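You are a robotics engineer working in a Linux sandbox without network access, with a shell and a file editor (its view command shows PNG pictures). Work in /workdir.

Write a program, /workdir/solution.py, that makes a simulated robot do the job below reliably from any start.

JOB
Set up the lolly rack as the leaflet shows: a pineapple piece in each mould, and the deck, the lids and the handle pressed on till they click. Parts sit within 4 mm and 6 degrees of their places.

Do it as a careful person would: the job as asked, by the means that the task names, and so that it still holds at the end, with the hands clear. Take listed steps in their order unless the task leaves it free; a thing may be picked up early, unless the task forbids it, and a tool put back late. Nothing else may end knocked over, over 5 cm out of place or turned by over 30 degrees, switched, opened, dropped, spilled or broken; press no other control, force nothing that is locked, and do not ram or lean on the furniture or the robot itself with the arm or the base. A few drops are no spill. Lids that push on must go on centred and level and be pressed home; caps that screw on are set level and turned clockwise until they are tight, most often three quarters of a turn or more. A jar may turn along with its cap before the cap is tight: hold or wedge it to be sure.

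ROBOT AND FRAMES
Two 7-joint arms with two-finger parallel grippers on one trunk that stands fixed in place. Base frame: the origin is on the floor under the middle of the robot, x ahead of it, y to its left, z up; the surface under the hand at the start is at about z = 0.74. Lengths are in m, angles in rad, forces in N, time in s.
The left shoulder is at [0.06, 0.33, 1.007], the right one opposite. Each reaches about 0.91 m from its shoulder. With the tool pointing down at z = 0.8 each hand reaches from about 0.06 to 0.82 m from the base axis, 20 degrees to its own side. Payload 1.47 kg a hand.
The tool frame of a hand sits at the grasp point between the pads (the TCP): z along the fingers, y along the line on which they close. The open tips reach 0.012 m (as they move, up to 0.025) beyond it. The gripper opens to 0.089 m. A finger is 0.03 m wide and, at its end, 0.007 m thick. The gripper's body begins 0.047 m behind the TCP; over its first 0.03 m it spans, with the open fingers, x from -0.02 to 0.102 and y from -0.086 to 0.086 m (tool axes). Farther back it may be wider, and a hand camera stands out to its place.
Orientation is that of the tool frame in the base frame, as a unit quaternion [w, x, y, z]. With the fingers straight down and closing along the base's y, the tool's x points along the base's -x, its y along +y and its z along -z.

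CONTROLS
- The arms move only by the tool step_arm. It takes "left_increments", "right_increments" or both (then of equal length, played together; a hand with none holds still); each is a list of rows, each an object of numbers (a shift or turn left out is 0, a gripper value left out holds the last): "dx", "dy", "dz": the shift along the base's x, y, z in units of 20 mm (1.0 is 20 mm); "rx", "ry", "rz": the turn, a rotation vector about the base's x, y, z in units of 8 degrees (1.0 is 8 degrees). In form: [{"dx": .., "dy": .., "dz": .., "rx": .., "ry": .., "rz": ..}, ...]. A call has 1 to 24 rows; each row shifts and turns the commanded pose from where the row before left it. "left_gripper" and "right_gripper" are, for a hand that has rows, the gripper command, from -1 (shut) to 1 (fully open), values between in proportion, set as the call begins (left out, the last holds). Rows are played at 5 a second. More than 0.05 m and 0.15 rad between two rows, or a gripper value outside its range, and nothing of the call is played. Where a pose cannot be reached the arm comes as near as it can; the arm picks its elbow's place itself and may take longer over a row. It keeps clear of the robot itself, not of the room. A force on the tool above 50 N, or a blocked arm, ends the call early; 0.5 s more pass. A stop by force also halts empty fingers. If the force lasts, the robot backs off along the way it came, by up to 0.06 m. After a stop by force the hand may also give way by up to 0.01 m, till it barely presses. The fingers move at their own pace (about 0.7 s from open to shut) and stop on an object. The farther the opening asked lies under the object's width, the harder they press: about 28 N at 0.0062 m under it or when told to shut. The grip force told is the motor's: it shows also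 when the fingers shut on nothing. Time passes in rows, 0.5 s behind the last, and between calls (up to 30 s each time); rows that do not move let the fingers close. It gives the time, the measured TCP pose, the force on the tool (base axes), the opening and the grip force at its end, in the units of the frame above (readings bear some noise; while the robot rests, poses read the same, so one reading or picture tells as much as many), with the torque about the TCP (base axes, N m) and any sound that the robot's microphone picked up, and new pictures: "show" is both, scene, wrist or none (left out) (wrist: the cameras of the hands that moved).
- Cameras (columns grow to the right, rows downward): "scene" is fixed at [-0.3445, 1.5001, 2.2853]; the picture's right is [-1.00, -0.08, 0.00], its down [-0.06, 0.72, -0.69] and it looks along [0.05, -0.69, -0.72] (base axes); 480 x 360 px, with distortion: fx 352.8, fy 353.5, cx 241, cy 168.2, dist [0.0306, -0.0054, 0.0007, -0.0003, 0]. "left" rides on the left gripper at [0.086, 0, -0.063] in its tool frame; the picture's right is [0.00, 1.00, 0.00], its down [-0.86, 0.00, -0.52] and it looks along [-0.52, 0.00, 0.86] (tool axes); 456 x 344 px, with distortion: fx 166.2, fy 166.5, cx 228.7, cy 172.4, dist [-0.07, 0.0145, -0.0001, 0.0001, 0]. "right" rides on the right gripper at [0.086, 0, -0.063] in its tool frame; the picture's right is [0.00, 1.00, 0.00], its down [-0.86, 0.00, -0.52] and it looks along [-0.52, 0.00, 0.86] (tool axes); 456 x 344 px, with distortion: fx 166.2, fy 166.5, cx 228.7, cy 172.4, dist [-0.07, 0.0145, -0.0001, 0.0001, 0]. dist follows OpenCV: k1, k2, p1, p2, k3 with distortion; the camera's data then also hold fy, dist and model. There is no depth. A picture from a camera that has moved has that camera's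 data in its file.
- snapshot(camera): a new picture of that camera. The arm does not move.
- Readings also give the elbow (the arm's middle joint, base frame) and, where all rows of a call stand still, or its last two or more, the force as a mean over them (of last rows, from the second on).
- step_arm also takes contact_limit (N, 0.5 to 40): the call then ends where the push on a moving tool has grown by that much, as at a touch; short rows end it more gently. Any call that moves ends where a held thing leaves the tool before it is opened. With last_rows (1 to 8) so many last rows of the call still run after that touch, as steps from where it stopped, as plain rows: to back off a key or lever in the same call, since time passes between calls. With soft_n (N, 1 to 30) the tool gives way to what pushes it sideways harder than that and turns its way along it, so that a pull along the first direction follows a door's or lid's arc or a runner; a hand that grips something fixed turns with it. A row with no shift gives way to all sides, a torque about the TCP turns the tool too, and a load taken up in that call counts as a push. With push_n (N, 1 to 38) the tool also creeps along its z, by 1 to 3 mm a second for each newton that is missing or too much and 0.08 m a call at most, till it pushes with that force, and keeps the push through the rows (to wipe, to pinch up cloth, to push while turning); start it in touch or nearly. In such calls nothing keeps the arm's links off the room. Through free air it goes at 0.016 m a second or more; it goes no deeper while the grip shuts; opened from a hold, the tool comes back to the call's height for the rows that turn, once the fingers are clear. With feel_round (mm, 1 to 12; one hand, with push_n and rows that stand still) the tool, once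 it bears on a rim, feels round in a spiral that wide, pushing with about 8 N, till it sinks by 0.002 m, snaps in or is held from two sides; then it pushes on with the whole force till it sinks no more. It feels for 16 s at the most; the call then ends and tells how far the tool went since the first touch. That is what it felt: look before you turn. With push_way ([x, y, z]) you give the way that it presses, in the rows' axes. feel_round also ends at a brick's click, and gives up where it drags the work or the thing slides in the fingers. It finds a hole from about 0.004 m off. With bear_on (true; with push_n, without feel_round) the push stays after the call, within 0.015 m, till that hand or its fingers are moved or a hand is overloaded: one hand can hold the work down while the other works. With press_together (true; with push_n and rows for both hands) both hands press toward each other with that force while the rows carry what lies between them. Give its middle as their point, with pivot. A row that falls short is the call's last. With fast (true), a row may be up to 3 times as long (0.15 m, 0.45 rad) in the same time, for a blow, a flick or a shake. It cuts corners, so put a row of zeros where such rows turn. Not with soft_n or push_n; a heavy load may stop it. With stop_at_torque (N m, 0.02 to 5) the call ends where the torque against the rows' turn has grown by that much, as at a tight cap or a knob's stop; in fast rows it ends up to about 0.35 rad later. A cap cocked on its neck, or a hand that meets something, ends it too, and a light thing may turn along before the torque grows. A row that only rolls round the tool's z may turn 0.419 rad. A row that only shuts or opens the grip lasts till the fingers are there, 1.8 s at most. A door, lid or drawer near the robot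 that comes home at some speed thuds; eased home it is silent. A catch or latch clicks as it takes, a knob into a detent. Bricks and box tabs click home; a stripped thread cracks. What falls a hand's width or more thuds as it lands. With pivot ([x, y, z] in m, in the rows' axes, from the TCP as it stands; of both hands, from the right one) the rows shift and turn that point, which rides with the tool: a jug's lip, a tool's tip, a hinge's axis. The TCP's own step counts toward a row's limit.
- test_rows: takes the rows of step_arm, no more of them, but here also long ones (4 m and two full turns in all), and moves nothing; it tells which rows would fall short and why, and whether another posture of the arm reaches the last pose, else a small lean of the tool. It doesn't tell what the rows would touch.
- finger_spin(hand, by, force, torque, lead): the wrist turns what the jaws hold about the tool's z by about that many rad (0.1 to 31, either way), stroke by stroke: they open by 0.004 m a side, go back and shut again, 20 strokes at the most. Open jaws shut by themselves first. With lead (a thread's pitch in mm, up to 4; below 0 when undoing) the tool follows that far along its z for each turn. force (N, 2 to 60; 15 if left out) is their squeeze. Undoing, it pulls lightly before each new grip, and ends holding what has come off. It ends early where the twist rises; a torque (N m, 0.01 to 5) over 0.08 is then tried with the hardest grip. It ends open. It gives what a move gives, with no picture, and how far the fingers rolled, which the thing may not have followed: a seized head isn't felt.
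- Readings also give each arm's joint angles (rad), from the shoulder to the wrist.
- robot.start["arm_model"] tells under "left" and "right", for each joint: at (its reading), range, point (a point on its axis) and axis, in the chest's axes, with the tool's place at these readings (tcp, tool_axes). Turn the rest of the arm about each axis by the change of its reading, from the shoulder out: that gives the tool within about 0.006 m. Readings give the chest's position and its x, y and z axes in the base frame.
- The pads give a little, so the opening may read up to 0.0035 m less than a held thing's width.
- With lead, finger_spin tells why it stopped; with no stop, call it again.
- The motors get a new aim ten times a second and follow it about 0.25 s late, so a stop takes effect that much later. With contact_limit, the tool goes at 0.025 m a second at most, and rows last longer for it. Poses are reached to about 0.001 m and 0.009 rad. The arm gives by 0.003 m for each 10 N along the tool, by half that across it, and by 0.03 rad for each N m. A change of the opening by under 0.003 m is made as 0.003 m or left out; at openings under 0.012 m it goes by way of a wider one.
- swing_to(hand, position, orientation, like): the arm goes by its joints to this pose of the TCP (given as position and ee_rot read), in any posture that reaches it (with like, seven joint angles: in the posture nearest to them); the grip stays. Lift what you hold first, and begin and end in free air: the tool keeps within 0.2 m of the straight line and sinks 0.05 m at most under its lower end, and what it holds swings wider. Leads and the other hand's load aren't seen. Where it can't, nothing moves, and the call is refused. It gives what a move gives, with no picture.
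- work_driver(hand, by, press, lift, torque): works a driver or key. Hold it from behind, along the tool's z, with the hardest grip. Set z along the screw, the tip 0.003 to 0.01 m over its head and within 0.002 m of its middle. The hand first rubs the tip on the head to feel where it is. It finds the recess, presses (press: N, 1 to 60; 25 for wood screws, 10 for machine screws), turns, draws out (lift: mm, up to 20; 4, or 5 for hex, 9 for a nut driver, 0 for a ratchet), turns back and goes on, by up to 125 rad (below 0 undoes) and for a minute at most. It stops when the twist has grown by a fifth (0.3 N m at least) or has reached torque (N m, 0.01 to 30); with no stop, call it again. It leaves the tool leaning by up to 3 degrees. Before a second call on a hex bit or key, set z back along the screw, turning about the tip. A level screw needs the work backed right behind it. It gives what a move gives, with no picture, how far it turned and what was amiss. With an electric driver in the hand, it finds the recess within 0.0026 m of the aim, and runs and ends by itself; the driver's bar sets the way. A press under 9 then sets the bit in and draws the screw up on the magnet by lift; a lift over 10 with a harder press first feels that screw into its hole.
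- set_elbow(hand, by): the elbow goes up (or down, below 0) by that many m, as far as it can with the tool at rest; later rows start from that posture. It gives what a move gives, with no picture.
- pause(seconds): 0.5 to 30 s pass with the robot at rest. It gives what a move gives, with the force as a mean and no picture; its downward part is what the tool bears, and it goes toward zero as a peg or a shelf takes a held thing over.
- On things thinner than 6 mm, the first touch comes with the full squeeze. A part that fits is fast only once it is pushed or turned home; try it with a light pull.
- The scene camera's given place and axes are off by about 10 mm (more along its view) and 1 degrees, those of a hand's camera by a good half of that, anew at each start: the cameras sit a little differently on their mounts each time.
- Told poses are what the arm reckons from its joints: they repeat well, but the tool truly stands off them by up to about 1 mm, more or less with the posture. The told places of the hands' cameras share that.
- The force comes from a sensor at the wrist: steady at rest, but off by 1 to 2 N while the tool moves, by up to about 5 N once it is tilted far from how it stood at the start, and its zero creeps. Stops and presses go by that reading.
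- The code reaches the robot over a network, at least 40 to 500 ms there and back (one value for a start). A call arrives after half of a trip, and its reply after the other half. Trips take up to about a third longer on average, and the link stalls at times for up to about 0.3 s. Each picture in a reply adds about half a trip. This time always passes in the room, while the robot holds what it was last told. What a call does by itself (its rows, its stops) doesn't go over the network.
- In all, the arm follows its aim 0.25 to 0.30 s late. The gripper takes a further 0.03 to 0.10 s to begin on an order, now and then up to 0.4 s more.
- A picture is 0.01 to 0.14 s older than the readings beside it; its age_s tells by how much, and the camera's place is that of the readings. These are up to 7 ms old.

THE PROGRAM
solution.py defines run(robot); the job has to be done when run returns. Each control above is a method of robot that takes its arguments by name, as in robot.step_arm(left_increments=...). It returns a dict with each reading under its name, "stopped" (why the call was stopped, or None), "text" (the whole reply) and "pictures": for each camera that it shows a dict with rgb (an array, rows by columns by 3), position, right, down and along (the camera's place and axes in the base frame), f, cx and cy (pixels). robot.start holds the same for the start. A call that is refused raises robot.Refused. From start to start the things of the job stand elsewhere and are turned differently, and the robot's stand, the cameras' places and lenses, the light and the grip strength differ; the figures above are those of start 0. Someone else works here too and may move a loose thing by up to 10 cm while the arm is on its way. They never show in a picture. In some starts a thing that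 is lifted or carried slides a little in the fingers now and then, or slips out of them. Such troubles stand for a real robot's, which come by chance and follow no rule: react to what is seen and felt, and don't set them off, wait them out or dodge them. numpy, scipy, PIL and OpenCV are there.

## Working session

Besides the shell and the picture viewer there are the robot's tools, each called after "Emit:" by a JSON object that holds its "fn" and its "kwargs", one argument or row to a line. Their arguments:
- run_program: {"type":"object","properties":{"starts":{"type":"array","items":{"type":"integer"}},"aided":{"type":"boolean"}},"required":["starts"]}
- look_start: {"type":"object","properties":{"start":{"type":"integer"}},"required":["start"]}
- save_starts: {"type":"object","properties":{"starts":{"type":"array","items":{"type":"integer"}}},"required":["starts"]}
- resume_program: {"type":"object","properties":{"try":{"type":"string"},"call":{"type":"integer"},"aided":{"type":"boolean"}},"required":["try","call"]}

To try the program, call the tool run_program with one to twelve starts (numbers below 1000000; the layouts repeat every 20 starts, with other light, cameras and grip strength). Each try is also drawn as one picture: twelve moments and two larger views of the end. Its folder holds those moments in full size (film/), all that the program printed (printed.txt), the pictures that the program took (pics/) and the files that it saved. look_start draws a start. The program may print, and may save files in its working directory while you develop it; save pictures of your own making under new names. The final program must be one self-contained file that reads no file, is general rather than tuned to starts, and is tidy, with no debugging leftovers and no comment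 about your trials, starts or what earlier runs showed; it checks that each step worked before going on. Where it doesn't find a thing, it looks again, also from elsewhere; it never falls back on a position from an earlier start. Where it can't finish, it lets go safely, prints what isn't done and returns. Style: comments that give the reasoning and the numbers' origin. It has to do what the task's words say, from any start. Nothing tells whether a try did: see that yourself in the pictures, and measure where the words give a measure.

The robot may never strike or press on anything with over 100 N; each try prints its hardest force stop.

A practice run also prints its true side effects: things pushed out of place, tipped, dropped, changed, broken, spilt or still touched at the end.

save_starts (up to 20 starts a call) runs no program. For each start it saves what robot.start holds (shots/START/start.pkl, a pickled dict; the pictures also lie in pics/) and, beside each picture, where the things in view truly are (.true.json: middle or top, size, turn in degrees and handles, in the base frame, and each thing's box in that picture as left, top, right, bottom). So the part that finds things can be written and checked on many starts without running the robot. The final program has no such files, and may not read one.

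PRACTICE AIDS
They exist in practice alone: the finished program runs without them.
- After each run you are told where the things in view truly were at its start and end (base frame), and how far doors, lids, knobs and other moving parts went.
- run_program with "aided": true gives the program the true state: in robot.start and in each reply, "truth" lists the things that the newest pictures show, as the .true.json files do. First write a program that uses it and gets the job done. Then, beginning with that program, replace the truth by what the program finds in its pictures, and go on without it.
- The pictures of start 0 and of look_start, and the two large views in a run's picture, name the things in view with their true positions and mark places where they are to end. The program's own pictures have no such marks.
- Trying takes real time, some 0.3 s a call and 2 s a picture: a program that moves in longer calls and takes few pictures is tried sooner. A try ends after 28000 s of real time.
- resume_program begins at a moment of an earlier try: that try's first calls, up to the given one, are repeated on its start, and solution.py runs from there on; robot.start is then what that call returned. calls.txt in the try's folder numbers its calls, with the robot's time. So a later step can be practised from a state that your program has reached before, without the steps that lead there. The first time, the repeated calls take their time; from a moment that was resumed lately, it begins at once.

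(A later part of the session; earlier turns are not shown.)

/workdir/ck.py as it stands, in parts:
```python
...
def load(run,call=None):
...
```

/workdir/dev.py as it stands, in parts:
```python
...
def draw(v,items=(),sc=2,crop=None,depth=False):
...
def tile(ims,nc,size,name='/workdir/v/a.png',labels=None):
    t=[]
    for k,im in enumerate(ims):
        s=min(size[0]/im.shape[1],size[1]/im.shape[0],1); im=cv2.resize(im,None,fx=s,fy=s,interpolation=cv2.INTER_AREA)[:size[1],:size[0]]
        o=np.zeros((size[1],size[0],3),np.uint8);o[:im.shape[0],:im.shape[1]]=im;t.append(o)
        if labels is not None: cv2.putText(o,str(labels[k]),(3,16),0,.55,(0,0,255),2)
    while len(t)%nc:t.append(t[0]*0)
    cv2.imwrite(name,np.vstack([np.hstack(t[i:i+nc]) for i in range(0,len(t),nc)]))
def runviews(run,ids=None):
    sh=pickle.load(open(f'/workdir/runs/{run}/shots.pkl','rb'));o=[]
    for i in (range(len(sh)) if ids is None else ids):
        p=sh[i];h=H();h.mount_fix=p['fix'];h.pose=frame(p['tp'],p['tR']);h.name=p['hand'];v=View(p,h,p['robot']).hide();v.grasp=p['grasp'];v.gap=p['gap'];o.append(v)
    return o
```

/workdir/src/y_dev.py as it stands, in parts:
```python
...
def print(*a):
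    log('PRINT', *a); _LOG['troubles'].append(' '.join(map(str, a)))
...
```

```bash
cd /workdir && cat src/h_job.py src/y_dev.py; cat build.sh ed.py tr.sh lg.sh ck.py sf.py
```

```text
# ------------------------------------------------------------------------------------------------
# The job
# ------------------------------------------------------------------------------------------------

def cells(height):
    return [frame((x * MM, y * MM, height)) for x, y in CELLS]


# The leaflet's steps, each a part and its seats in the base's frame. A piece is let go with its
# foot just inside a mould, as the fingers do not fit in.
STEPS = [(DECK, [frame(Z * DECK_SEAT)]), (MOULD, cells(RIM_SEAT)), (PIECE, cells(RIM_SEAT - 0.002)),
         (LID, cells(RIM_SEAT)), (HANDLE, [frame(Z * HANDLE_SEAT)])]
CLICKING = (DECK, LID, HANDLE)
# Pegs and legs find their holes from only about 1 mm off. These parts meet them this high over their seats.
TIGHT = {DECK: PEG_TOP - DECK_SEAT, HANDLE: DECK_SEAT + 0.015 - HANDLE_SEAT}
# Where they are tried if they catch: shifted by 1.1 and 2.2 mm, and turned so that their ends move as far.
FEELS = [level(*at * MM, 0, yaw * DEG) for ring, yaws in
         (([np.zeros(2)], [0]), (circle(1.1, n=6), [0]), (circle(0.6, n=3), [-0.5, 0.5]), (circle(2.2, n=10), [0]))
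         for yaw in yaws for at in ring]


class Job(Finder):
    def __init__(self, robot):
        super().__init__(robot)
        self.open_seats = {part: list(seats) for part, seats in STEPS}
        self.failed = []

    def goals(self, part):
        """Each open seat, both ways round."""
        return [self.base.pose @ seat @ twin for seat in self.open_seats[part] for twin in (np.eye(4), HALF_TURN)]

    def meetings(self, part, giving, obstacles):
        """Ways to a grasp for putting the part in; failing that, to one that lets the hands swap again."""
        taker, over, around_it = giving.hand.other, self.holder.pose[:3, 3], obstacles + [CLUTTER]
        return (meetings(part, giving, final_grasps(taker, part, self.goals(part), obstacles), over, around_it) or
                meetings(part, giving, passing_grasps(taker, part), over, around_it))

    def choose(self, part):
        """Which loose part to take next, and how. Far moulds need a leaning hand, so they go first,
        while the rack has room for it; of the rest, what lies on top goes first."""
        def order(thing):
            return -np.linalg.norm(thing.pose[:3, 3] - self.left.arm.shoulder) if part is MOULD else -thing.pose[2, 3]

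        options = []
        for thing in sorted(self.loose(part), key=order):
            obstacles = self.obstacles(thing)
            for hand in self.hands:
                grasps = takings(hand, thing, obstacles)
                for grasp in grasps:
                    grasp.cost += sum(0.5 + 2 * np.allclose(grasp.pose, tried.pose) for tried in self.failed
                                      if tried.hand is hand and tried.grips is grasp.grips)
                for grips in {grasp.grips for grasp in grasps if grasp.grips.final}:
                    some = [grasp for grasp in grasps if grasp.grips is grips]
                    costs = leavings(hand, part, grips, np.array([grasp.held for grasp in some]), self.goals(part), obstacles)
                    options += [(grasp.cost + cost, grasp) for grasp, cost in zip(some, costs.min(1)) if np.isfinite(cost)]
                for grasp in cheapest(grasps)[:5]:
                    if min((cost for cost, _ in options), default=np.inf) > grasp.cost + 3.5:
                        options += [(grasp.cost + way.cost + (2.5 if way.grasp.grips.final else 6), grasp)
                                    for way in self.meetings(part, grasp, obstacles)[:1]]
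            if min((cost for cost, _ in options), default=np.inf) < 5.5:
                break
        if not options:
            self.things = [thing for thing in self.things if thing not in self.loose(part)]
            raise Trouble(f'no {part.name} is to be had')
        return min(options, key=lambda option: option[0])[1]

    def take(self, grasp):
        hand, thing, part = grasp.hand, grasp.thing, grasp.thing.part
        self.failed.append(grasp)
        self.park(hand.other)
        hand.open_to(grasp.grips.opening)
        at = thing.pose @ grasp.pose
        hand.travel(backed(at, HOVER), self.obstacles(), then=[at, shifted(at, grasp.out)])
        # If anything fails from here on, the thing has to be found again.
        self.things.remove(thing)
        part.last_seen = thing.pose[:3, 3]
        unsure = SLIGHT if part is LID else spread(3, 3, 0.5, 0.3, 0.3, 4)
        seen = fit(self.screened([hand.view()]), part, thing.pose, unsure, (4, 3, 2))
        if not seen.good(0.75 * part.support, 6):
            raise Trouble(f'the {part.name} is not where it was')
        at = seen.pose @ grasp.pose
        try:
            hand.straight(backed(at, 0.02), exact=part in TIGHT)
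            hand.straight(at, 0.005, contact_limit=6)
            hand.pinch(grasp.grips)
        except Trouble:
            hand.let_go(grasp.grips)
            raise
        hand.grasp = grasp
        if hand.play(between(hand.aim, shifted(at, grasp.out), 0.005), contact_limit=20):
            hand.play(between(hand.aim, at, 0.005), contact_limit=20)
            hand.let_go(grasp.grips)
            raise Trouble(f'the {part.name} does not come free')
        self.failed.pop()

    def hand_over(self, giver):
        taker, part, given = giver.other, giver.load, giver.grasp
        self.park(taker)
        for way in self.meetings(part, given, self.obstacles())[:6]:
            route = giver.route(way.pose @ given.held, self.obstacles())
            if route:
                break
        else:
            raise Trouble(f'the hands find no way to pass the {part.name} on')
        giver.follow(route)
        grasp = way.grasp
        taker.open_to(grasp.grips.opening)
        taker.travel(backed(way.pose @ grasp.held, HOVER), self.keep_off(), then=[way.pose @ grasp.held])
        self.check_load(giver, [giver.view(), taker.view()])
        at = giver.load_pose @ grasp.held
        if clearance(at, gripper_boxes(grasp.grips.opening), placed(giver.pose, gripper_boxes(giver.gap))) < 0.002:
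            raise Trouble(f'the {part.name} has slid in the {giver.name} hand')
        try:
            taker.straight(backed(at, 0.035))
            taker.straight(at, 0.005, contact_limit=6)
            taker.pinch(grasp.grips)
        except Trouble:
            taker.let_go(grasp.grips)
            raise
        taker.grasp = grasp
        giver.let_go(given.grips)
        self.check_load(taker, [giver.view(), taker.view()])

    def line_up(self, hand, seat):
        """See that the rack is still there and, after a miss, how the part sits in the fingers."""
        if hand.grasp.doubts or hand.load is DECK:
            hand.other.open_to(OPEN)
            views = self.inspect(hand.other, hand.load_pose[:3, 3] - 0.02 * Z, 1 + bool(hand.grasp.doubts), near=0.24, steep=35,
                                 but=[hand] + [thing for thing in self.things if thing.seat is not None])
        else:
            views = [hand.view()]
        if hand.grasp.doubts:
            self.check_load(hand, views)
        self.check_rack(views)

    def lower(self, hand, seat):
        """Lower the held part till it touches. Parts come to rest up to 3 mm over their seats, and
        heights are known to 1 mm; a touch that comes sooner is on an edge."""
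        part = hand.load
        over, deep = TIGHT.get(part, 0.006) + 0.004, 0 if part is PIECE else 0.004
        for feel in FEELS if part in TIGHT else FEELS[:1]:
            at = self.base.pose @ seat @ feel @ hand.grasp.held
            hand.straight(lifted(at, max(hand.aim[2, 3] - at[2, 3], over)), 0.005)
            hand.straight(lifted(at, over), 0.005, exact=part in TIGHT, contact_limit=5)
            idle = hand.wrench
            touched = hand.play(between(hand.aim, lifted(at, -deep), 0.002) + [lifted(at, -deep)] * 2, contact_limit=5)
            if part in CLICKING and not touched:
                raise Trouble(f'the {part.name} met nothing')
            if hand.pose[2, 3] - at[2, 3] < (0.007 if part in (MOULD, HANDLE) else 0.005):
                return idle
            hand.play(between(hand.aim, lifted(at, over + 0.002), 0.004))
        raise Trouble(f'the {part.name} caught on an edge')

    def put(self, hand, k):
        """Bring the held part to one of the goals, press it home, let go, and see that it sits."""
        part, grasp, seats = hand.load, hand.grasp, self.open_seats[hand.load]
        seat = seats[k // 2] @ (HALF_TURN if k % 2 else np.eye(4))
        self.park(hand.other)
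        at = self.base.pose @ seat @ grasp.held
        hand.travel(lifted(at, part.rise + 0.005), self.obstacles(), then=[at])
        self.line_up(hand, seat)
        try:
            idle = self.lower(hand, seat)
            if part in CLICKING and not hand.press(hand.load_pose[:3, 3], idle):
                raise Trouble(f'the {part.name} did not click')
        except Trouble:
            grasp.doubts += 1
            hand.play(between(hand.aim, lifted(hand.aim, at[2, 3] + part.rise - hand.aim[2, 3]), 0.005), contact_limit=20)
            raise
        hand.let_go(grasp.grips)
        part.last_seen = at[:3, 3]
        if not self.sits(hand, part, self.base.pose @ seat):
            raise Trouble(f'the {part.name} does not sit in its place')
        del seats[k // 2]
        if part is not PIECE:
            self.add(part, self.base.pose @ seat, seat)

    def sits(self, hand, part, goal):
        if part is PIECE:
            # It lies on the mould's bottom, where it hides the blue base when seen from straight above.
            bottom = apply(goal, lattice(np.arange(-10, 11, 2), (-4, -2, 0, 2, 4), [-68]) * MM)
            view = self.look(hand, bottom.mean(0), near=0.27, steep=90, within=4, but=self.things)
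            return (sample(view.contrast('wood'), view.project(bottom)) > 8).mean() > 0.15
        seen = fit(self.screened([hand.view()], self.base), part, goal, spread(2, 2, 1, 1.5, 1.5, 3), (4, 3, 2))
        way, angle = apart(seen.pose, goal)
        return seen.good(0.4, 8) and way < 0.004 and angle < 6 * DEG

    def advance(self, part):
        """The next move towards having one more of these parts in its place."""
        hand = next((hand for hand in self.hands if hand.load), None)
        if hand is None:
            self.seek(part, len(self.open_seats[part]))
            grasp = self.choose(part)
            if part in TIGHT:       # the two arms reckon up to 1 mm apart, so the same one has to measure
                self.measure_rack(grasp.hand)
            return self.take(grasp)
        costs = leavings(hand, part, hand.grasp.grips, hand.grasp.held[None], self.goals(part), self.obstacles())[0]
        costs += [0.15 * apart(goal, hand.load_pose)[1] for goal in self.goals(part)]
        if hand.grasp.grips.final and np.isfinite(costs.min()):
            return self.put(hand, costs.argmin())
        return self.hand_over(hand)

    def work(self):
        for attempt in range(3):
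            try:
                self.survey(attempt)
                break
            except Trouble as trouble:
                print(f'looking again: {trouble}')
        else:
            raise Trouble('the set was not found on the table')
        self.assemble()

    def assemble(self):
        for part, _ in STEPS:
            while self.open_seats[part]:
                self.seat_one(part)

    def seat_one(self, part):
        count, self.failed = len(self.open_seats[part]), []
        for _ in range(14):
            try:
                self.advance(part)
            except Trouble as trouble:
                print(f'starting over: {trouble}')
            if len(self.open_seats[part]) < count:
                return
        raise Trouble(f'the {part.name} could not be put in')

    def stand_down(self):
        for hand in self.hands:
            try:
                self.park(hand)
            except Trouble as trouble:
                print(trouble)


def run(robot):
    job = Job(robot)
    try:
        job.work()
    except Trouble as trouble:
        print(f'Given up: {trouble}.')
    job.stand_down()
    missing = [f'{len(seats)} x {part.name}' for part, seats in job.open_seats.items() if seats]
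    print(f'Not in place: {", ".join(missing)}.' if missing else 'The rack is set up.')


# ---- development only ----
import pickle as _pk, time as _time, io as _io, base64 as _b64, zlib as _zl, traceback as _tb, builtins as _bi, os as _os
_LOG = {'views': [], 'calls': 0, 'clock': 0, 'checks': {}, 'fits': [], 'troubles': [], 'track': []}
_lines = []
def pp(T): return '(%.1f %.1f %.1f y%.1f t%.1f)' % (*(T[:3, 3] * 1000), yaw_of(T) / DEG, tilt_of(T) / DEG)
def p6(T): return str(np.r_[T[:3, 3] * 1000, turn_of(T[:3, :3]) / DEG].round(1).tolist())
def log(*a):
    _lines.append('[v%d c%d %ds] ' % (len(_LOG['views']) - 1, _LOG['calls'], _LOG['clock']) + ' '.join(str(x) for x in a))
def print(*a):
    log('PRINT', *a); _LOG['troubles'].append(' '.join(map(str, a)))
_init = View.__init__
def _keep(self, picture, hand, robot_boxes):
    _init(self, picture, hand, robot_boxes); self.picture = {k: picture[k] for k in picture}
    self.number = len(_LOG['views']); self.gap = hand.gap; self.held = hand.grasp.held if hand.load else None
    _LOG['views'].append(dict(self.picture, hand=hand.name, tp=self.tool[:3, 3], tR=self.tool[:3, :3], gap=hand.gap, robot=robot_boxes, grasp=self.held, fix=hand.mount_fix))
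View.__init__ = _keep
_fit_together = fit_together
def fit_together(views, items, reaches=(6, 4, 3, 2, 2), calibrate=None):
    out = _fit_together(views, items, reaches, calibrate)
    who = [f.name for f in _tb.extract_stack()[:-1] if f.name not in ('fit', '<genexpr>', '<listcomp>', 'wrapped')][-1]
    for (part, T, _), f in zip(items, out):
        if who != 'locate':
            _LOG['fits'].append((who, part.name, [v.number for v in views], T, f.pose, f.support, f.count))
            if f.support > .2 or not who.startswith('spot'): log('  fit#%d' % (len(_LOG['fits']) - 1), who, part.name, pp(f.pose), p6(inv(T) @ f.pose), '%.2f %d' % (f.support, f.count))
    if calibrate:
        log('  mount', p6(calibrate.mount_fix))
        for v in _LOG['views']:
            if v['hand'] == calibrate.name: v['fix'] = calibrate.mount_fix
    return out
class _Robot:
    def __init__(s, r): s.r = r; s.start = r.start; s.Refused = r.Refused
    def __getattr__(s, n):
        def call(**k):
            _LOG['calls'] += 1
            try: out = getattr(s.r, n)(**k)
            except s.r.Refused as e:
                log('REFUSED', n, e); raise
            _LOG['clock'] = out.get('clock', _LOG['clock'])
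            who = [f.name for f in _tb.extract_stack()[:-1]]
            if n == 'test_rows' and 'short' in out['text']: log('  test:', out['text'][:200].replace('\n', ' '))
            if n == 'step_arm':
                h = 'left' if 'left_increments' in k else 'right'
                _LOG['track'].append((_LOG['calls'], h, out[h + '_position'], out[h + '_ee_rot'], out[h + '_elbow'], out[h + '_joint angles'], out[h + '_force'], out[h + '_finger_gap']))
                if 'short' in out['text']: log('  SHORT', out['text'][out['text'].index('short') - 30:][:170].replace('\n', ' '))
                if out['stopped'] and 'lower' not in who or out.get('heard') or 'press' in who or 'pinch' in who:
                    log('  ', [w for w in who if w in ('press', 'pinch', 'take', 'put', 'hand_over', 'look', 'park', 'let_go', 'travel', 'line_up')], h, (np.array(out[h + '_position']) * 1000).round(1).tolist(), 'F', out[h + '_force'], out[h + '_ft_torque'], 'gap', out[h + '_finger_gap'], out[h + '_grip_force'], (out['stopped'] or '')[:40], out.get('heard') or '')
            return out
        return call
_PARTS = [DECK, BASE, MOULD, PIECE, LID, HANDLE, HOLDER, LEAFLET]
_SHARED = _PARTS + [g for p in _PARTS for g in p.grips]
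def _save(job):
    class P(_pk.Pickler):
        def persistent_id(s, o):
            if isinstance(o, Part): return ('part', o.name)
            if isinstance(o, Grips): return next(('grips', p.name, p.grips.index(o)) for p in _PARTS if o in p.grips)
            if isinstance(o, Hand): return ('hand', o.name)
            if isinstance(o, Thing): return ('thing', id(o), o.part.name, o.pose.tolist(), None if o.seat is None else o.seat.tolist())
    b = _io.BytesIO()
    P(b).dump(({k: v for k, v in vars(job).items() if k != 'failed'}, [dict(mount_fix=h.mount_fix, aim=h.aim, grasp=h.grasp and vars(h.grasp)) for h in job.hands], [p.last_seen for p in _PARTS]))
    return _b64.b64encode(_zl.compress(b.getvalue())).decode()
def _load(job, text):
    names, things = {p.name: p for p in _PARTS}, {}
    class U(_pk.Unpickler):
        def persistent_load(s, k):
            if k[0] == 'part': return names[k[1]]
            if k[0] == 'grips': return names[k[1]].grips[k[2]]
            if k[0] == 'hand': return getattr(job, k[1])
            return things.setdefault(k[1], Thing(names[k[2]], np.array(k[3]), None if k[4] is None else np.array(k[4])))
    a, b, c = U(_io.BytesIO(_zl.decompress(_b64.b64decode(text)))).load()
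    vars(job).update(a)
    for h, d in zip(job.hands, b):
        vars(h).update(d)
        if h.grasp: h.grasp = Grasp.__new__(Grasp); vars(h.grasp).update(d['grasp'])
    for p, l in zip(_PARTS, c): p.last_seen = l
def _trace(cls, name, say):
    inner = getattr(cls, name)
    def wrapped(self, *a, **k):
        log(name, say(self, *a)); return inner(self, *a, **k)
    setattr(cls, name, wrapped)
def _check(job, part):
    _LOG['checks'][_LOG['calls']] = _save(job); return '%s open %d known %d  CHECKPOINT %d' % (part.name, len(job.open_seats[part]), len(job.loose(part)), _LOG['calls'])
_trace(Job, 'advance', _check)
_trace(Job, 'take', lambda s, g: '%s %s g%d cost %.1f tilt %d out %s' % (g.hand.name, pp(g.thing.pose), g.thing.part.grips.index(g.grips), g.cost, 180 - tilt_of(g.thing.pose @ g.pose) / DEG, (g.out * 1000).round()))
_trace(Job, 'put', lambda s, h, k: '%s %s tilt %d' % (h.name, pp(s.goals(h.load)[k]), 180 - tilt_of(h.grasp.held) / DEG))
_trace(Job, 'hand_over', lambda s, h: h.name)
_trace(Hand, 'press', lambda s, p, i: '%s part at %s idle %s' % (pp(s.pose), pp(s.load_pose), i))
_trace(Hand, 'let_go', lambda s, g: pp(s.load_pose) if s.load else '')
_send = Hand.send
_LOG['press'] = []
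def send(self, poses, **k):
    who = [f.name for f in _tb.extract_stack()[:-1]]
    before = (self.aim, self.pose, self.wrench, self.joints)
    out = _send(self, poses, **k)
    if 'press' in who: _LOG['press'].append((self.name, self.load.name, before, (poses[-1], self.pose, self.wrench, self.joints), self.sounds))
    if 'lower' in who and 'follow' not in who and 'contact_limit' in k: log('   probe', pp(self.load_pose), 'lag', p6(inv(frame(before[0][:3, 3])) @ before[1] @ inv(frame(axes=before[0][:3, :3]))), 'stop' if out else '')
    return out
Hand.send = send
_run = run
RESUME = None
def run(robot):
    t0 = _time.time()
    if RESUME:
        _LOG['calls'] = RESUME[0]
        Job.work = lambda job: (_load(job, RESUME[1]), job.assemble())
    try: _run(_Robot(robot))
    except Exception: print(_tb.format_exc())
    log('real', round(_time.time() - t0), 'cpu', round(_time.process_time()))
    _pk.dump(_LOG['views'], open('shots.pkl', 'wb'))
    _pk.dump(dict(checks=_LOG['checks'], fits=_LOG['fits'], press=_LOG['press'], track=_LOG['track']), open('notes.pkl', 'wb'))
    open('log.txt', 'w').write('\n'.join(_lines) + '\n')
    _bi.print('%d s, %d notes; last: %s' % (_LOG['clock'], len(_LOG['troubles']), _LOG['troubles'][-1].replace('^', '').replace('~', '')[-200:]))
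#!/bin/bash
# build.sh -> final solution ; build.sh dev [x.py] -> with logging (+ extra code) ; build.sh resume RUN CALL [x.py]
cd /workdir
if [ "$1" = dev ]; then cat src/[a-y]_*.py $2 > solution.py
elif [ "$1" = resume ]; then cat src/[a-y]_*.py $4 > solution.py
  python -c "import pickle;print('RESUME = (%d, %r)'%($3,pickle.load(open('runs/$2/notes.pkl','rb'))['checks'][$3]))" >> solution.py
else cat src/[a-x]_*.py > solution.py; fi
python -m py_compile solution.py && wc -l solution.py
def sub(f,a,b,n=1):
    f='/workdir/src/'+f; s=open(f).read(); assert s.count(a)==n,(f,a,s.count(a)); open(f,'w').write(s.replace(a,b))
def span(f,a,b,new):
    f='/workdir/src/'+f; s=open(f).read(); assert s.count(a)==1,(f,a,s.count(a)); i=s.index(a); j=s.index(b,i) if b else len(s); open(f,'w').write(s[:i]+new+s[j:])
#!/bin/bash
# tr.sh NNN [starts] : list the troubles of a batch
n=$1; shift
for d in $( [ $# -gt 0 ] && for s in "$@"; do echo runs/${n}_start$s; done || ls -dv runs/${n}_start* ); do echo "== $d"; grep "PRINT" $d/log.txt | sed 's/\[v[0-9]* //; s/ [0-9]*s\] PRINT//; s/starting over: //' | cut -c1-150 | awk '{k=$0; sub(/^[^ ]* /,"",k); if(k==p){c++}else{if(c>1)printf(" x%d",c); if(NR>1)printf("\n"); printf("  %s",$0); c=1}; p=k} END{if(c>1)printf(" x%d",c); printf("\n")}'; done
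#!/bin/bash
# lg.sh RUN from to [width] : log lines between two call numbers
awk -v a=$2 -v b=$3 '{c=$2; sub(/^c/,"",c); if($1 ~ /^\[v/ && c+0>=a && c+0<=b) print}' runs/$1/log.txt | grep -v "'press'\]" | sed 's/ [0-9]*s\] */] /; s/ hand would fall short//; s/ (1 is at the shoulder)//; s/another posture of the arm reaches the last pose/alt/; s/row [0-9, ]* (row/(row/' | cut -c1-${4:-170}
# offline: job=load(run, call) rebuilds the Job of a checkpoint (hands at their aims)
from dev import *
import builtins
exec(compile(open('/workdir/src/y_dev.py').read().split('def _trace')[0].replace('def print(','def _print('),'y','exec'))
def load(run,call=None):
    n=int(run.split('start')[1])%20
    class R:
        start=pickle.load(open(f'/workdir/shots/{n}/start.pkl','rb')); Refused=KeyError
    job=Job(R); C=pickle.load(open(f'/workdir/runs/{run}/notes.pkl','rb'))['checks']
    _load(job,C[call if call else max(C)])
    for h in job.hands: h.pose=h.aim; h.reaches=lambda p:True
    return job
from dev import *
import sys
# sf.py RUN scale ncols crop fit-ids... : draw fits (each view of each fit); a trailing 'b' draws the pose before the fit
run,sc,nc,crop=sys.argv[1],float(sys.argv[2]),int(sys.argv[3]),int(sys.argv[4])
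F=pickle.load(open(f'runs/{run}/notes.pkl','rb'))['fits'];P={p.name:p for p in (DECK,BASE,MOULD,PIECE,LID,HANDLE,HOLDER)}
ims=[];lab=[]
for a in sys.argv[5:]:
    fs=[F[int(x.rstrip('b'))] for x in a.split('+')];bs=[x.endswith('b') for x in a.split('+')]
    for n,v in zip(fs[0][2],runviews(run,fs[0][2])):
        ims.append(draw(v,[(P[f[1]],f[3] if b else f[4]) for f,b in zip(fs,bs)],sc,crop or None));lab.append('%s v%d'%(a,n))
w=max(i.shape[1] for i in ims);h=max(i.shape[0] for i in ims);w2=min(w,1900//nc)
tile(ims,nc,(w2,int(h*w2/w)),labels=lab)
```

View /workdir/start0/pics/000_scene.png

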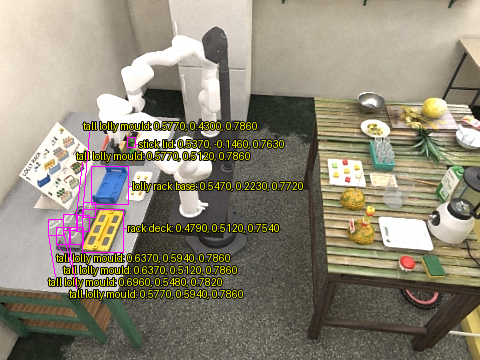

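```bash
cd /workdir && ls runs/017_start1 runs/017_start1/film; cat dev.py; cat t13.py; cat show.py; nproc; free -g
```

```text
runs/017_start1:
calls.txt
film
film.png
log.txt
notes.pkl
pics
printed.txt
shots.pkl
solution.py

runs/017_start1/film:
00_0s.png
01_75s.png
02_128s.png
03_264s.png
04_412s.png
05_723s.png
06_896s.png
07_1227s.png
08_1511s.png
09_2072s.png
10_2420s.png
11_2815s.png
# offline loader of the solution's sources
import os; os.environ.setdefault('OMP_NUM_THREADS','1')
import glob,pickle,json,time
for _f in sorted(glob.glob('/workdir/src/[a-x]_*.py')): exec(compile(open(_f).read(),_f,'exec'))
np.set_printoptions(precision=1,suppress=True,linewidth=170)
class H:
    def __init__(s,c=None): s.mount_fix=np.eye(4) if c is None else small_move(np.array(c[:6])); s.pose=np.eye(4)
def mkview(p,h,boxes=()):
    h.pose=frame(p['tp'],p['tR']); return View(p,h,placed(h.pose,gripper_boxes(p['gap']))).hide(boxes)
def startviews(i,hands=None):
    d=pickle.load(open(f'/workdir/shots/{i}/start.pkl','rb'));o=[]
    for n in('left','right'):
        p=dict(d['pictures'][n]);q=d[n+'_ee_rot'];p.update(tp=d[n+'_position'],tR=Rotation.from_quat(q[1:]+q[:1]).as_matrix(),gap=OPEN);o.append(mkview(p,H()))
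    return o
def truth(i):
    T={}
    for t in json.load(open(f'/workdir/shots/{i}/pics/000_left.true.json'))['things']:T.setdefault(t['name'],[]).append(t)
    return T
def pp(T): return '(%.1f %.1f %.1f y%.1f t%.1f)'%(*(T[:3,3]*1000),yaw_of(T)/DEG,tilt_of(T)/DEG)
def draw(v,items=(),sc=2,crop=None,depth=False):
    im=cv2.resize(np.clip(v.rgb[:,:,::-1],0,255).astype('u1'),None,fx=sc,fy=sc,interpolation=cv2.INTER_CUBIC);al=[]
    if depth:
        m=cv2.resize((v.depth<depth).astype('u1'),None,fx=sc,fy=sc,interpolation=cv2.INTER_NEAREST);cv2.drawContours(im,cv2.findContours(m,cv2.RETR_LIST,cv2.CHAIN_APPROX_NONE)[0],-1,(0,255,255),1)
    for part,T in items:
        if len(part.points): uv=v.outline(part,T)[1]
        else: uv=v.project(apply(T@part.boxes[0][0],lattice(np.linspace(-1,1,20),[0],[-1,1])*part.boxes[0][1]))
        al.append(uv)
        for q in (uv+.5)*sc-.5: cv2.circle(im,(int(round(q[0])),int(round(q[1]))),1,(255,0,255),-1)
    if crop is not None and al and len(np.vstack(al)):
        uv=np.vstack(al);lo=np.maximum(uv.min(0)-crop,0)*sc;hi=(uv.max(0)+crop)*sc;im=im[int(lo[1]):int(hi[1]),int(lo[0]):int(hi[0])]
    return np.ascontiguousarray(im[::-1,::-1])
def tile(ims,nc,size,name='/workdir/v/a.png',labels=None):
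    t=[]
    for k,im in enumerate(ims):
        s=min(size[0]/im.shape[1],size[1]/im.shape[0],1); im=cv2.resize(im,None,fx=s,fy=s,interpolation=cv2.INTER_AREA)[:size[1],:size[0]]
        o=np.zeros((size[1],size[0],3),np.uint8);o[:im.shape[0],:im.shape[1]]=im;t.append(o)
        if labels is not None: cv2.putText(o,str(labels[k]),(3,16),0,.55,(0,0,255),2)
    while len(t)%nc:t.append(t[0]*0)
    cv2.imwrite(name,np.vstack([np.hstack(t[i:i+nc]) for i in range(0,len(t),nc)]))
def runviews(run,ids=None):
    sh=pickle.load(open(f'/workdir/runs/{run}/shots.pkl','rb'));o=[]
    for i in (range(len(sh)) if ids is None else ids):
        p=sh[i];h=H();h.mount_fix=p['fix'];h.pose=frame(p['tp'],p['tR']);h.name=p['hand'];v=View(p,h,p['robot']).hide();v.grasp=p['grasp'];v.gap=p['gap'];o.append(v)
    return o
from ck import *
for run,call,fid in (('017_start1',858,None),('017_start7',730,None)):
    job=load(run,call)
    for th in job.loose(LID):
        ob=job.obstacles(th); outs=ways_out(th,ob)
        print(run,pp(th.pose),'holder frame',p6(inv(job.holder.pose)@th.pose),'outs',len(outs),(outs[0]*1000).round() if outs else '')
        for gi,g in enumerate(LID.grips):
            P=th.pose@g.poses; down=P[:,2,2]<-.3
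            room=np.min([clearance(backed(P,by),gripper_boxes(g.opening),ob+[TABLE_BOX],.008) for by in (0,.012,.028,.05)],0)
            k=np.argmax(np.where(down,room,-1)); ok=down&(room>.001)
            print('  g',gi,len(P),'down',down.sum(),'free',ok.sum(),'best %.1f'%(room[k]*1000),'tilt %d'%(180-tilt_of(P[k])/DEG),[ '%.2f'%h.arm.solve(P[ok])[1].min() for h in job.hands] if ok.any() else '')
        for h in job.hands:
            t=takings(h,th,ob); print('  ',h.name,len(t),[(LID.grips.index(g.grips),round(g.cost,1),len(job.meetings(LID,g,ob))) for g in t[:6]])
from dev import *
import sys
# show.py run scale ncols ids...   (ids may be a-b)
run,sc,nc=sys.argv[1],float(sys.argv[2]),int(sys.argv[3]);ids=[]
for a in sys.argv[4:]:
    ids+=list(range(int(a.split('-')[0]),int(a.split('-')[1])+1)) if '-' in a else [int(a)]
tile([draw(v,(),sc,depth=float(os.environ.get('D',0))) for v in runviews(run,ids)],nc,(int(456*sc),int(344*sc)),labels=ids)
2
               total        used        free      shared  buff/cache   available
Mem:               3           0           3           0           0           3
Swap:              0           0           0
```

```bash
cd /workdir && cat > t14.py <<'E'
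from ck import *
import glob
# all loose lids per layout, in holder frame, from run 017 / 013 data
L=pickle.load(open('lids.pkl','rb'))
print(type(L), list(L)[:20] if isinstance(L,dict) else len(L))
for k in L:
    print(k, type(L[k]), L[k][:1] if isinstance(L[k],list) else '')
    break
E
python t14.py; for s in 0 1 3 4 5 7 9 10 11 12 13 15; do echo "== $s"; grep -E "fit#.* (spot_tumbled) lid" runs/017_start$s/log.txt | head -4 | cut -c1-120; done
```

```text
<class 'dict'> [20, 22, 23, 24, 25, 26, 28, 29, 30, 31]
20 <class 'list'> [('LEAFLET', array([[ 0. ,  1. ,  0. ,  0.7],
       [-1. ,  0. ,  0. ,  0.2],
       [ 0. ,  0. ,  1. ,  0.7],
       [ 0. ,  0. ,  0. ,  1. ]]))]
== 0
[v86 c580 985s]   fit#84 spot_tumbled lid (536.2 -289.5 757.5 y-10.2 t111.9) [-0.0, -0.0, -0.0, -0.2, 0.0, -0.2] 0.83 20
[v89 c589 997s]   fit#85 spot_tumbled lid (532.9 -139.9 762.4 y-151.7 t96.8) [-0.1, -0.1, -0.1, 0.1, -0.1, 1.0] 0.84 169
[v92 c598 1010s]   fit#86 spot_tumbled lid (396.8 -203.6 758.6 y93.7 t94.2) [-0.0, -0.0, -0.2, 0.3, -0.0, 1.5] 0.76 181
[v95 c608 1025s]   fit#87 spot_tumbled lid (360.0 -90.2 757.9 y-3.6 t112.3) [-0.1, -0.1, -0.2, -0.3, 0.0, 0.7] 0.77 178
== 1
[v151 c706 1248s]   fit#101 spot_tumbled lid (476.8 -137.0 758.9 y107.4 t90.0) [-0.1, 0.0, -0.1, -0.0, 0.0, -0.3] 0.80 1
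[v154 c716 1265s]   fit#102 spot_tumbled lid (791.9 -173.2 764.4 y54.3 t122.8) [0.0, -0.4, 0.5, 0.1, -0.2, -0.4] 0.96 17
[v157 c727 1283s]   fit#103 spot_tumbled lid (610.9 -220.6 772.0 y-117.4 t63.8) [0.3, 0.1, 0.0, 0.2, -0.1, -0.1] 0.91 14
[v160 c737 1303s]   fit#104 spot_tumbled lid (441.9 -169.1 758.5 y-176.3 t72.3) [-0.2, -0.2, 0.1, 0.1, -0.0, 0.3] 0.82 1
== 3
[v79 c422 658s]   fit#77 spot_tumbled lid (669.7 -293.5 761.4 y-82.0 t117.6) [-0.0, -0.4, -0.2, 0.1, 0.0, -1.2] 0.81 135
[v82 c431 671s]   fit#78 spot_tumbled lid (377.0 -394.7 757.1 y-106.8 t112.0) [-0.0, -0.3, 0.2, 0.2, 0.3, 1.3] 0.81 186
[v85 c440 681s]   fit#79 spot_tumbled lid (391.4 -278.9 758.1 y82.5 t98.8) [-0.1, -0.3, 0.0, 0.2, 0.0, 1.8] 0.81 186
== 4
[v79 c415 667s]   fit#77 spot_tumbled lid (494.6 -352.6 758.5 y157.5 t111.5) [-0.0, 0.1, -0.1, 0.2, 0.1, -0.2] 0.87 224
[v82 c426 687s]   fit#78 spot_tumbled lid (485.5 -190.2 758.6 y81.9 t111.9) [0.2, -0.0, -0.2, 0.1, -0.0, -0.3] 0.89 219
== 5
[v79 c412 647s]   fit#77 spot_tumbled lid (719.0 -111.8 761.2 y98.7 t117.8) [0.1, -0.1, -0.1, -0.3, -0.2, -0.1] 0.90 162
[v82 c423 663s]   fit#78 spot_tumbled lid (542.5 -41.0 798.5 y-113.0 t6.7) [0.2, -0.1, -0.4, 0.1, -0.0, 0.2] 0.95 149
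[v85 c434 683s]   fit#79 spot_tumbled lid (441.6 -45.0 758.1 y73.7 t98.1) [-0.2, -0.4, -0.1, 0.2, 0.2, 0.6] 0.80 196
[v88 c443 691s]   fit#80 spot_tumbled lid (501.8 -144.1 800.2 y91.7 t2.1) [-0.1, -0.1, 0.2, 0.1, 0.7, 0.0] 0.98 153
== 7
[v94 c481 926s]   fit#98 spot_tumbled lid (524.2 -161.8 762.5 y27.8 t112.2) [0.0, 0.1, -0.1, -0.1, 0.1, 1.1] 0.81 168
[v97 c490 939s]   fit#99 spot_tumbled lid (351.6 -153.2 758.4 y-13.5 t111.9) [-0.1, -0.0, 0.1, 0.2, -0.1, -0.5] 0.84 207
[v100 c500 955s]   fit#100 spot_tumbled lid (605.0 -192.5 763.1 y-45.2 t93.4) [0.0, 0.2, -0.0, -0.0, 0.1, -0.6] 0.85 162
[v103 c511 974s]   fit#101 spot_tumbled lid (445.5 -206.7 763.0 y-0.0 t93.3) [0.0, -0.1, -0.1, -0.0, 0.0, -0.4] 0.87 181
== 9
[v140 c714 1279s]   fit#119 spot_tumbled lid (570.1 -219.1 799.3 y47.8 t3.5) [-0.0, -0.1, -0.3, -2.3, 0.1, 0.3] 0.91 147
[v143 c723 1291s]   fit#120 spot_tumbled lid (501.0 -210.7 764.8 y7.1 t118.2) [0.0, -0.2, 0.1, -0.1, -0.1, -0.4] 0.91 20
[v146 c732 1303s]   fit#121 spot_tumbled lid (583.8 -151.6 761.1 y32.4 t72.1) [0.1, -0.3, -0.1, 0.0, 0.0, -1.2] 0.88 164
[v149 c742 1318s]   fit#122 spot_tumbled lid (410.6 -143.8 757.2 y65.6 t112.0) [0.0, -0.5, 0.2, 0.1, 0.0, -0.1] 0.86 210
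== 10
== 11
[v79 c422 653s]   fit#77 spot_tumbled lid (418.6 -223.9 800.7 y-0.9 t5.3) [-0.1, 0.1, 0.0, -0.7, -0.2, 0.2] 0.93 137
[v82 c431 663s]   fit#78 spot_tumbled lid (337.0 -213.2 758.7 y83.2 t112.5) [0.1, -0.2, -0.1, -0.4, -0.2, 1.3] 0.92 221
[v85 c440 673s]   fit#79 spot_tumbled lid (284.2 -95.8 759.4 y138.0 t111.6) [0.0, -0.2, -0.2, 0.4, 0.0, -0.8] 0.85 197
== 12
[v87 c451 672s]   fit#109 spot_tumbled lid (359.1 -137.8 758.4 y113.2 t111.4) [0.1, -0.0, -0.1, 0.2, -0.1, 0.2] 0.90 212
[v90 c460 683s]   fit#110 spot_tumbled lid (516.7 -139.8 761.6 y-152.4 t72.4) [0.0, 0.2, -0.1, -0.1, 0.1, 0.3] 0.91 183
== 13
[v79 c421 748s]   fit#77 spot_tumbled lid (439.6 -272.0 800.0 y120.9 t3.7) [0.1, 0.1, -0.0, 0.0, 0.6, -0.0] 0.97 164
[v82 c432 766s]   fit#78 spot_tumbled lid (320.3 -295.0 758.6 y119.2 t111.8) [-0.0, -0.1, -0.1, 0.1, -0.0, 1.1] 0.95 219
[v85 c442 780s]   fit#79 spot_tumbled lid (317.9 -147.3 758.6 y-29.1 t112.0) [0.1, 0.0, 0.0, -0.2, 0.1, -0.0] 0.90 230
== 15
[v79 c416 662s]   fit#77 spot_tumbled lid (357.8 -249.5 759.5 y153.0 t111.7) [0.0, -0.2, -0.5, 0.1, -0.0, 0.1] 0.87 236
```

```bash
cd /workdir && ./tr.sh 017 | cut -c1-140 | head -170
```

```text
== runs/017_start0
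  c245 the deck caught on an edge
  c481 the pineapple piece is not where it was
  c845 the lid caught on an edge
  c895 the left hand finds no free way x13
  c895 Given up: the handle could not be put in.
  c898 Not in place: 1 x handle.
== runs/017_start1
  c287 the rack was not where it had been x8
  c876 no lid is to be had x14
  c1707 Given up: the lid could not be put in.
  c1709 Not in place: 2 x lid, 1 x handle.
== runs/017_start3
  c511 the right hand finds no free way x3
  c613 the hands find no way to pass the lid on x12
  c613 Given up: the lid could not be put in.
  c615 Not in place: 1 x lid, 1 x handle.
== runs/017_start4
  c602 the lid met nothing
  c647 the right hand finds no free way x13
  c647 Given up: the handle could not be put in.
  c650 Not in place: 1 x handle.
== runs/017_start5
  c498 the left hand finds no free way
  c567 the hands find no way to pass the lid on x13
  c567 Given up: the lid could not be put in.
  c569 Not in place: 2 x lid, 1 x handle.
== runs/017_start7
  c217 the mould slipped from the left hand
  c290 the rack was not where it had been
  c582 the lid does not show in the right hand x4
  c748 no lid is to be had x14
  c1298 Given up: the lid could not be put in.
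  c1300 Not in place: 1 x lid, 1 x handle.
== runs/017_start9
  c110 the deck slipped from the left hand
  c175 the rack was not where it had been x8
  c369 the deck slipped from the left hand
  c987 the right hand finds no free way x13
  c987 Given up: the handle could not be put in.
  c989 Not in place: 1 x handle.
== runs/017_start10
  c143 the rack was not where it had been x13
  c468 Given up: the deck could not be put in.
  c471 Not in place: 1 x deck, 6 x mould, 6 x pineapple piece, 6 x lid, 1 x handle.
== runs/017_start11
  c485 the rack was not where it had been x2
  c731 the left hand finds no free way x13
  c731 Given up: the handle could not be put in.
  c734 Not in place: 1 x handle.
== runs/017_start12
  c715 the rack was not where it had been x12
  c1024 the handle slipped from the left hand
  c1024 Given up: the handle could not be put in.
  c1026 Not in place: 1 x handle.
== runs/017_start13
  c651 the right hand finds no free way x13
  c651 Given up: the handle could not be put in.
  c653 Not in place: 1 x handle.
== runs/017_start15
  c576 the left hand did not get there: stopped in row 15 (left hand): the force on the tool changed by as much as was asked; the commanded 
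  c622 the right hand finds no free way x13
  c622 Given up: the handle could not be put in.
  c625 Not in place: 1 x handle.
```

```bash
cd /workdir && cat > t15.py <<'E'
from dev import *
import sys
ims=[];lab=[]
for a in sys.argv[1:]:
    run,ids=a.split(':')
    for n,v in zip(ids.split(','),runviews(run,[int(x) for x in ids.split(',')])):
        ims.append(draw(v,(),1.4));lab.append(run[4:]+' v'+n)
tile(ims,3,(638,481),labels=lab)
E
python t15.py 017_start1:154,156,157 017_start7:98,100 017_start3:78 017_start5:78,79 017_start9:142
```

```text
(no output)
```

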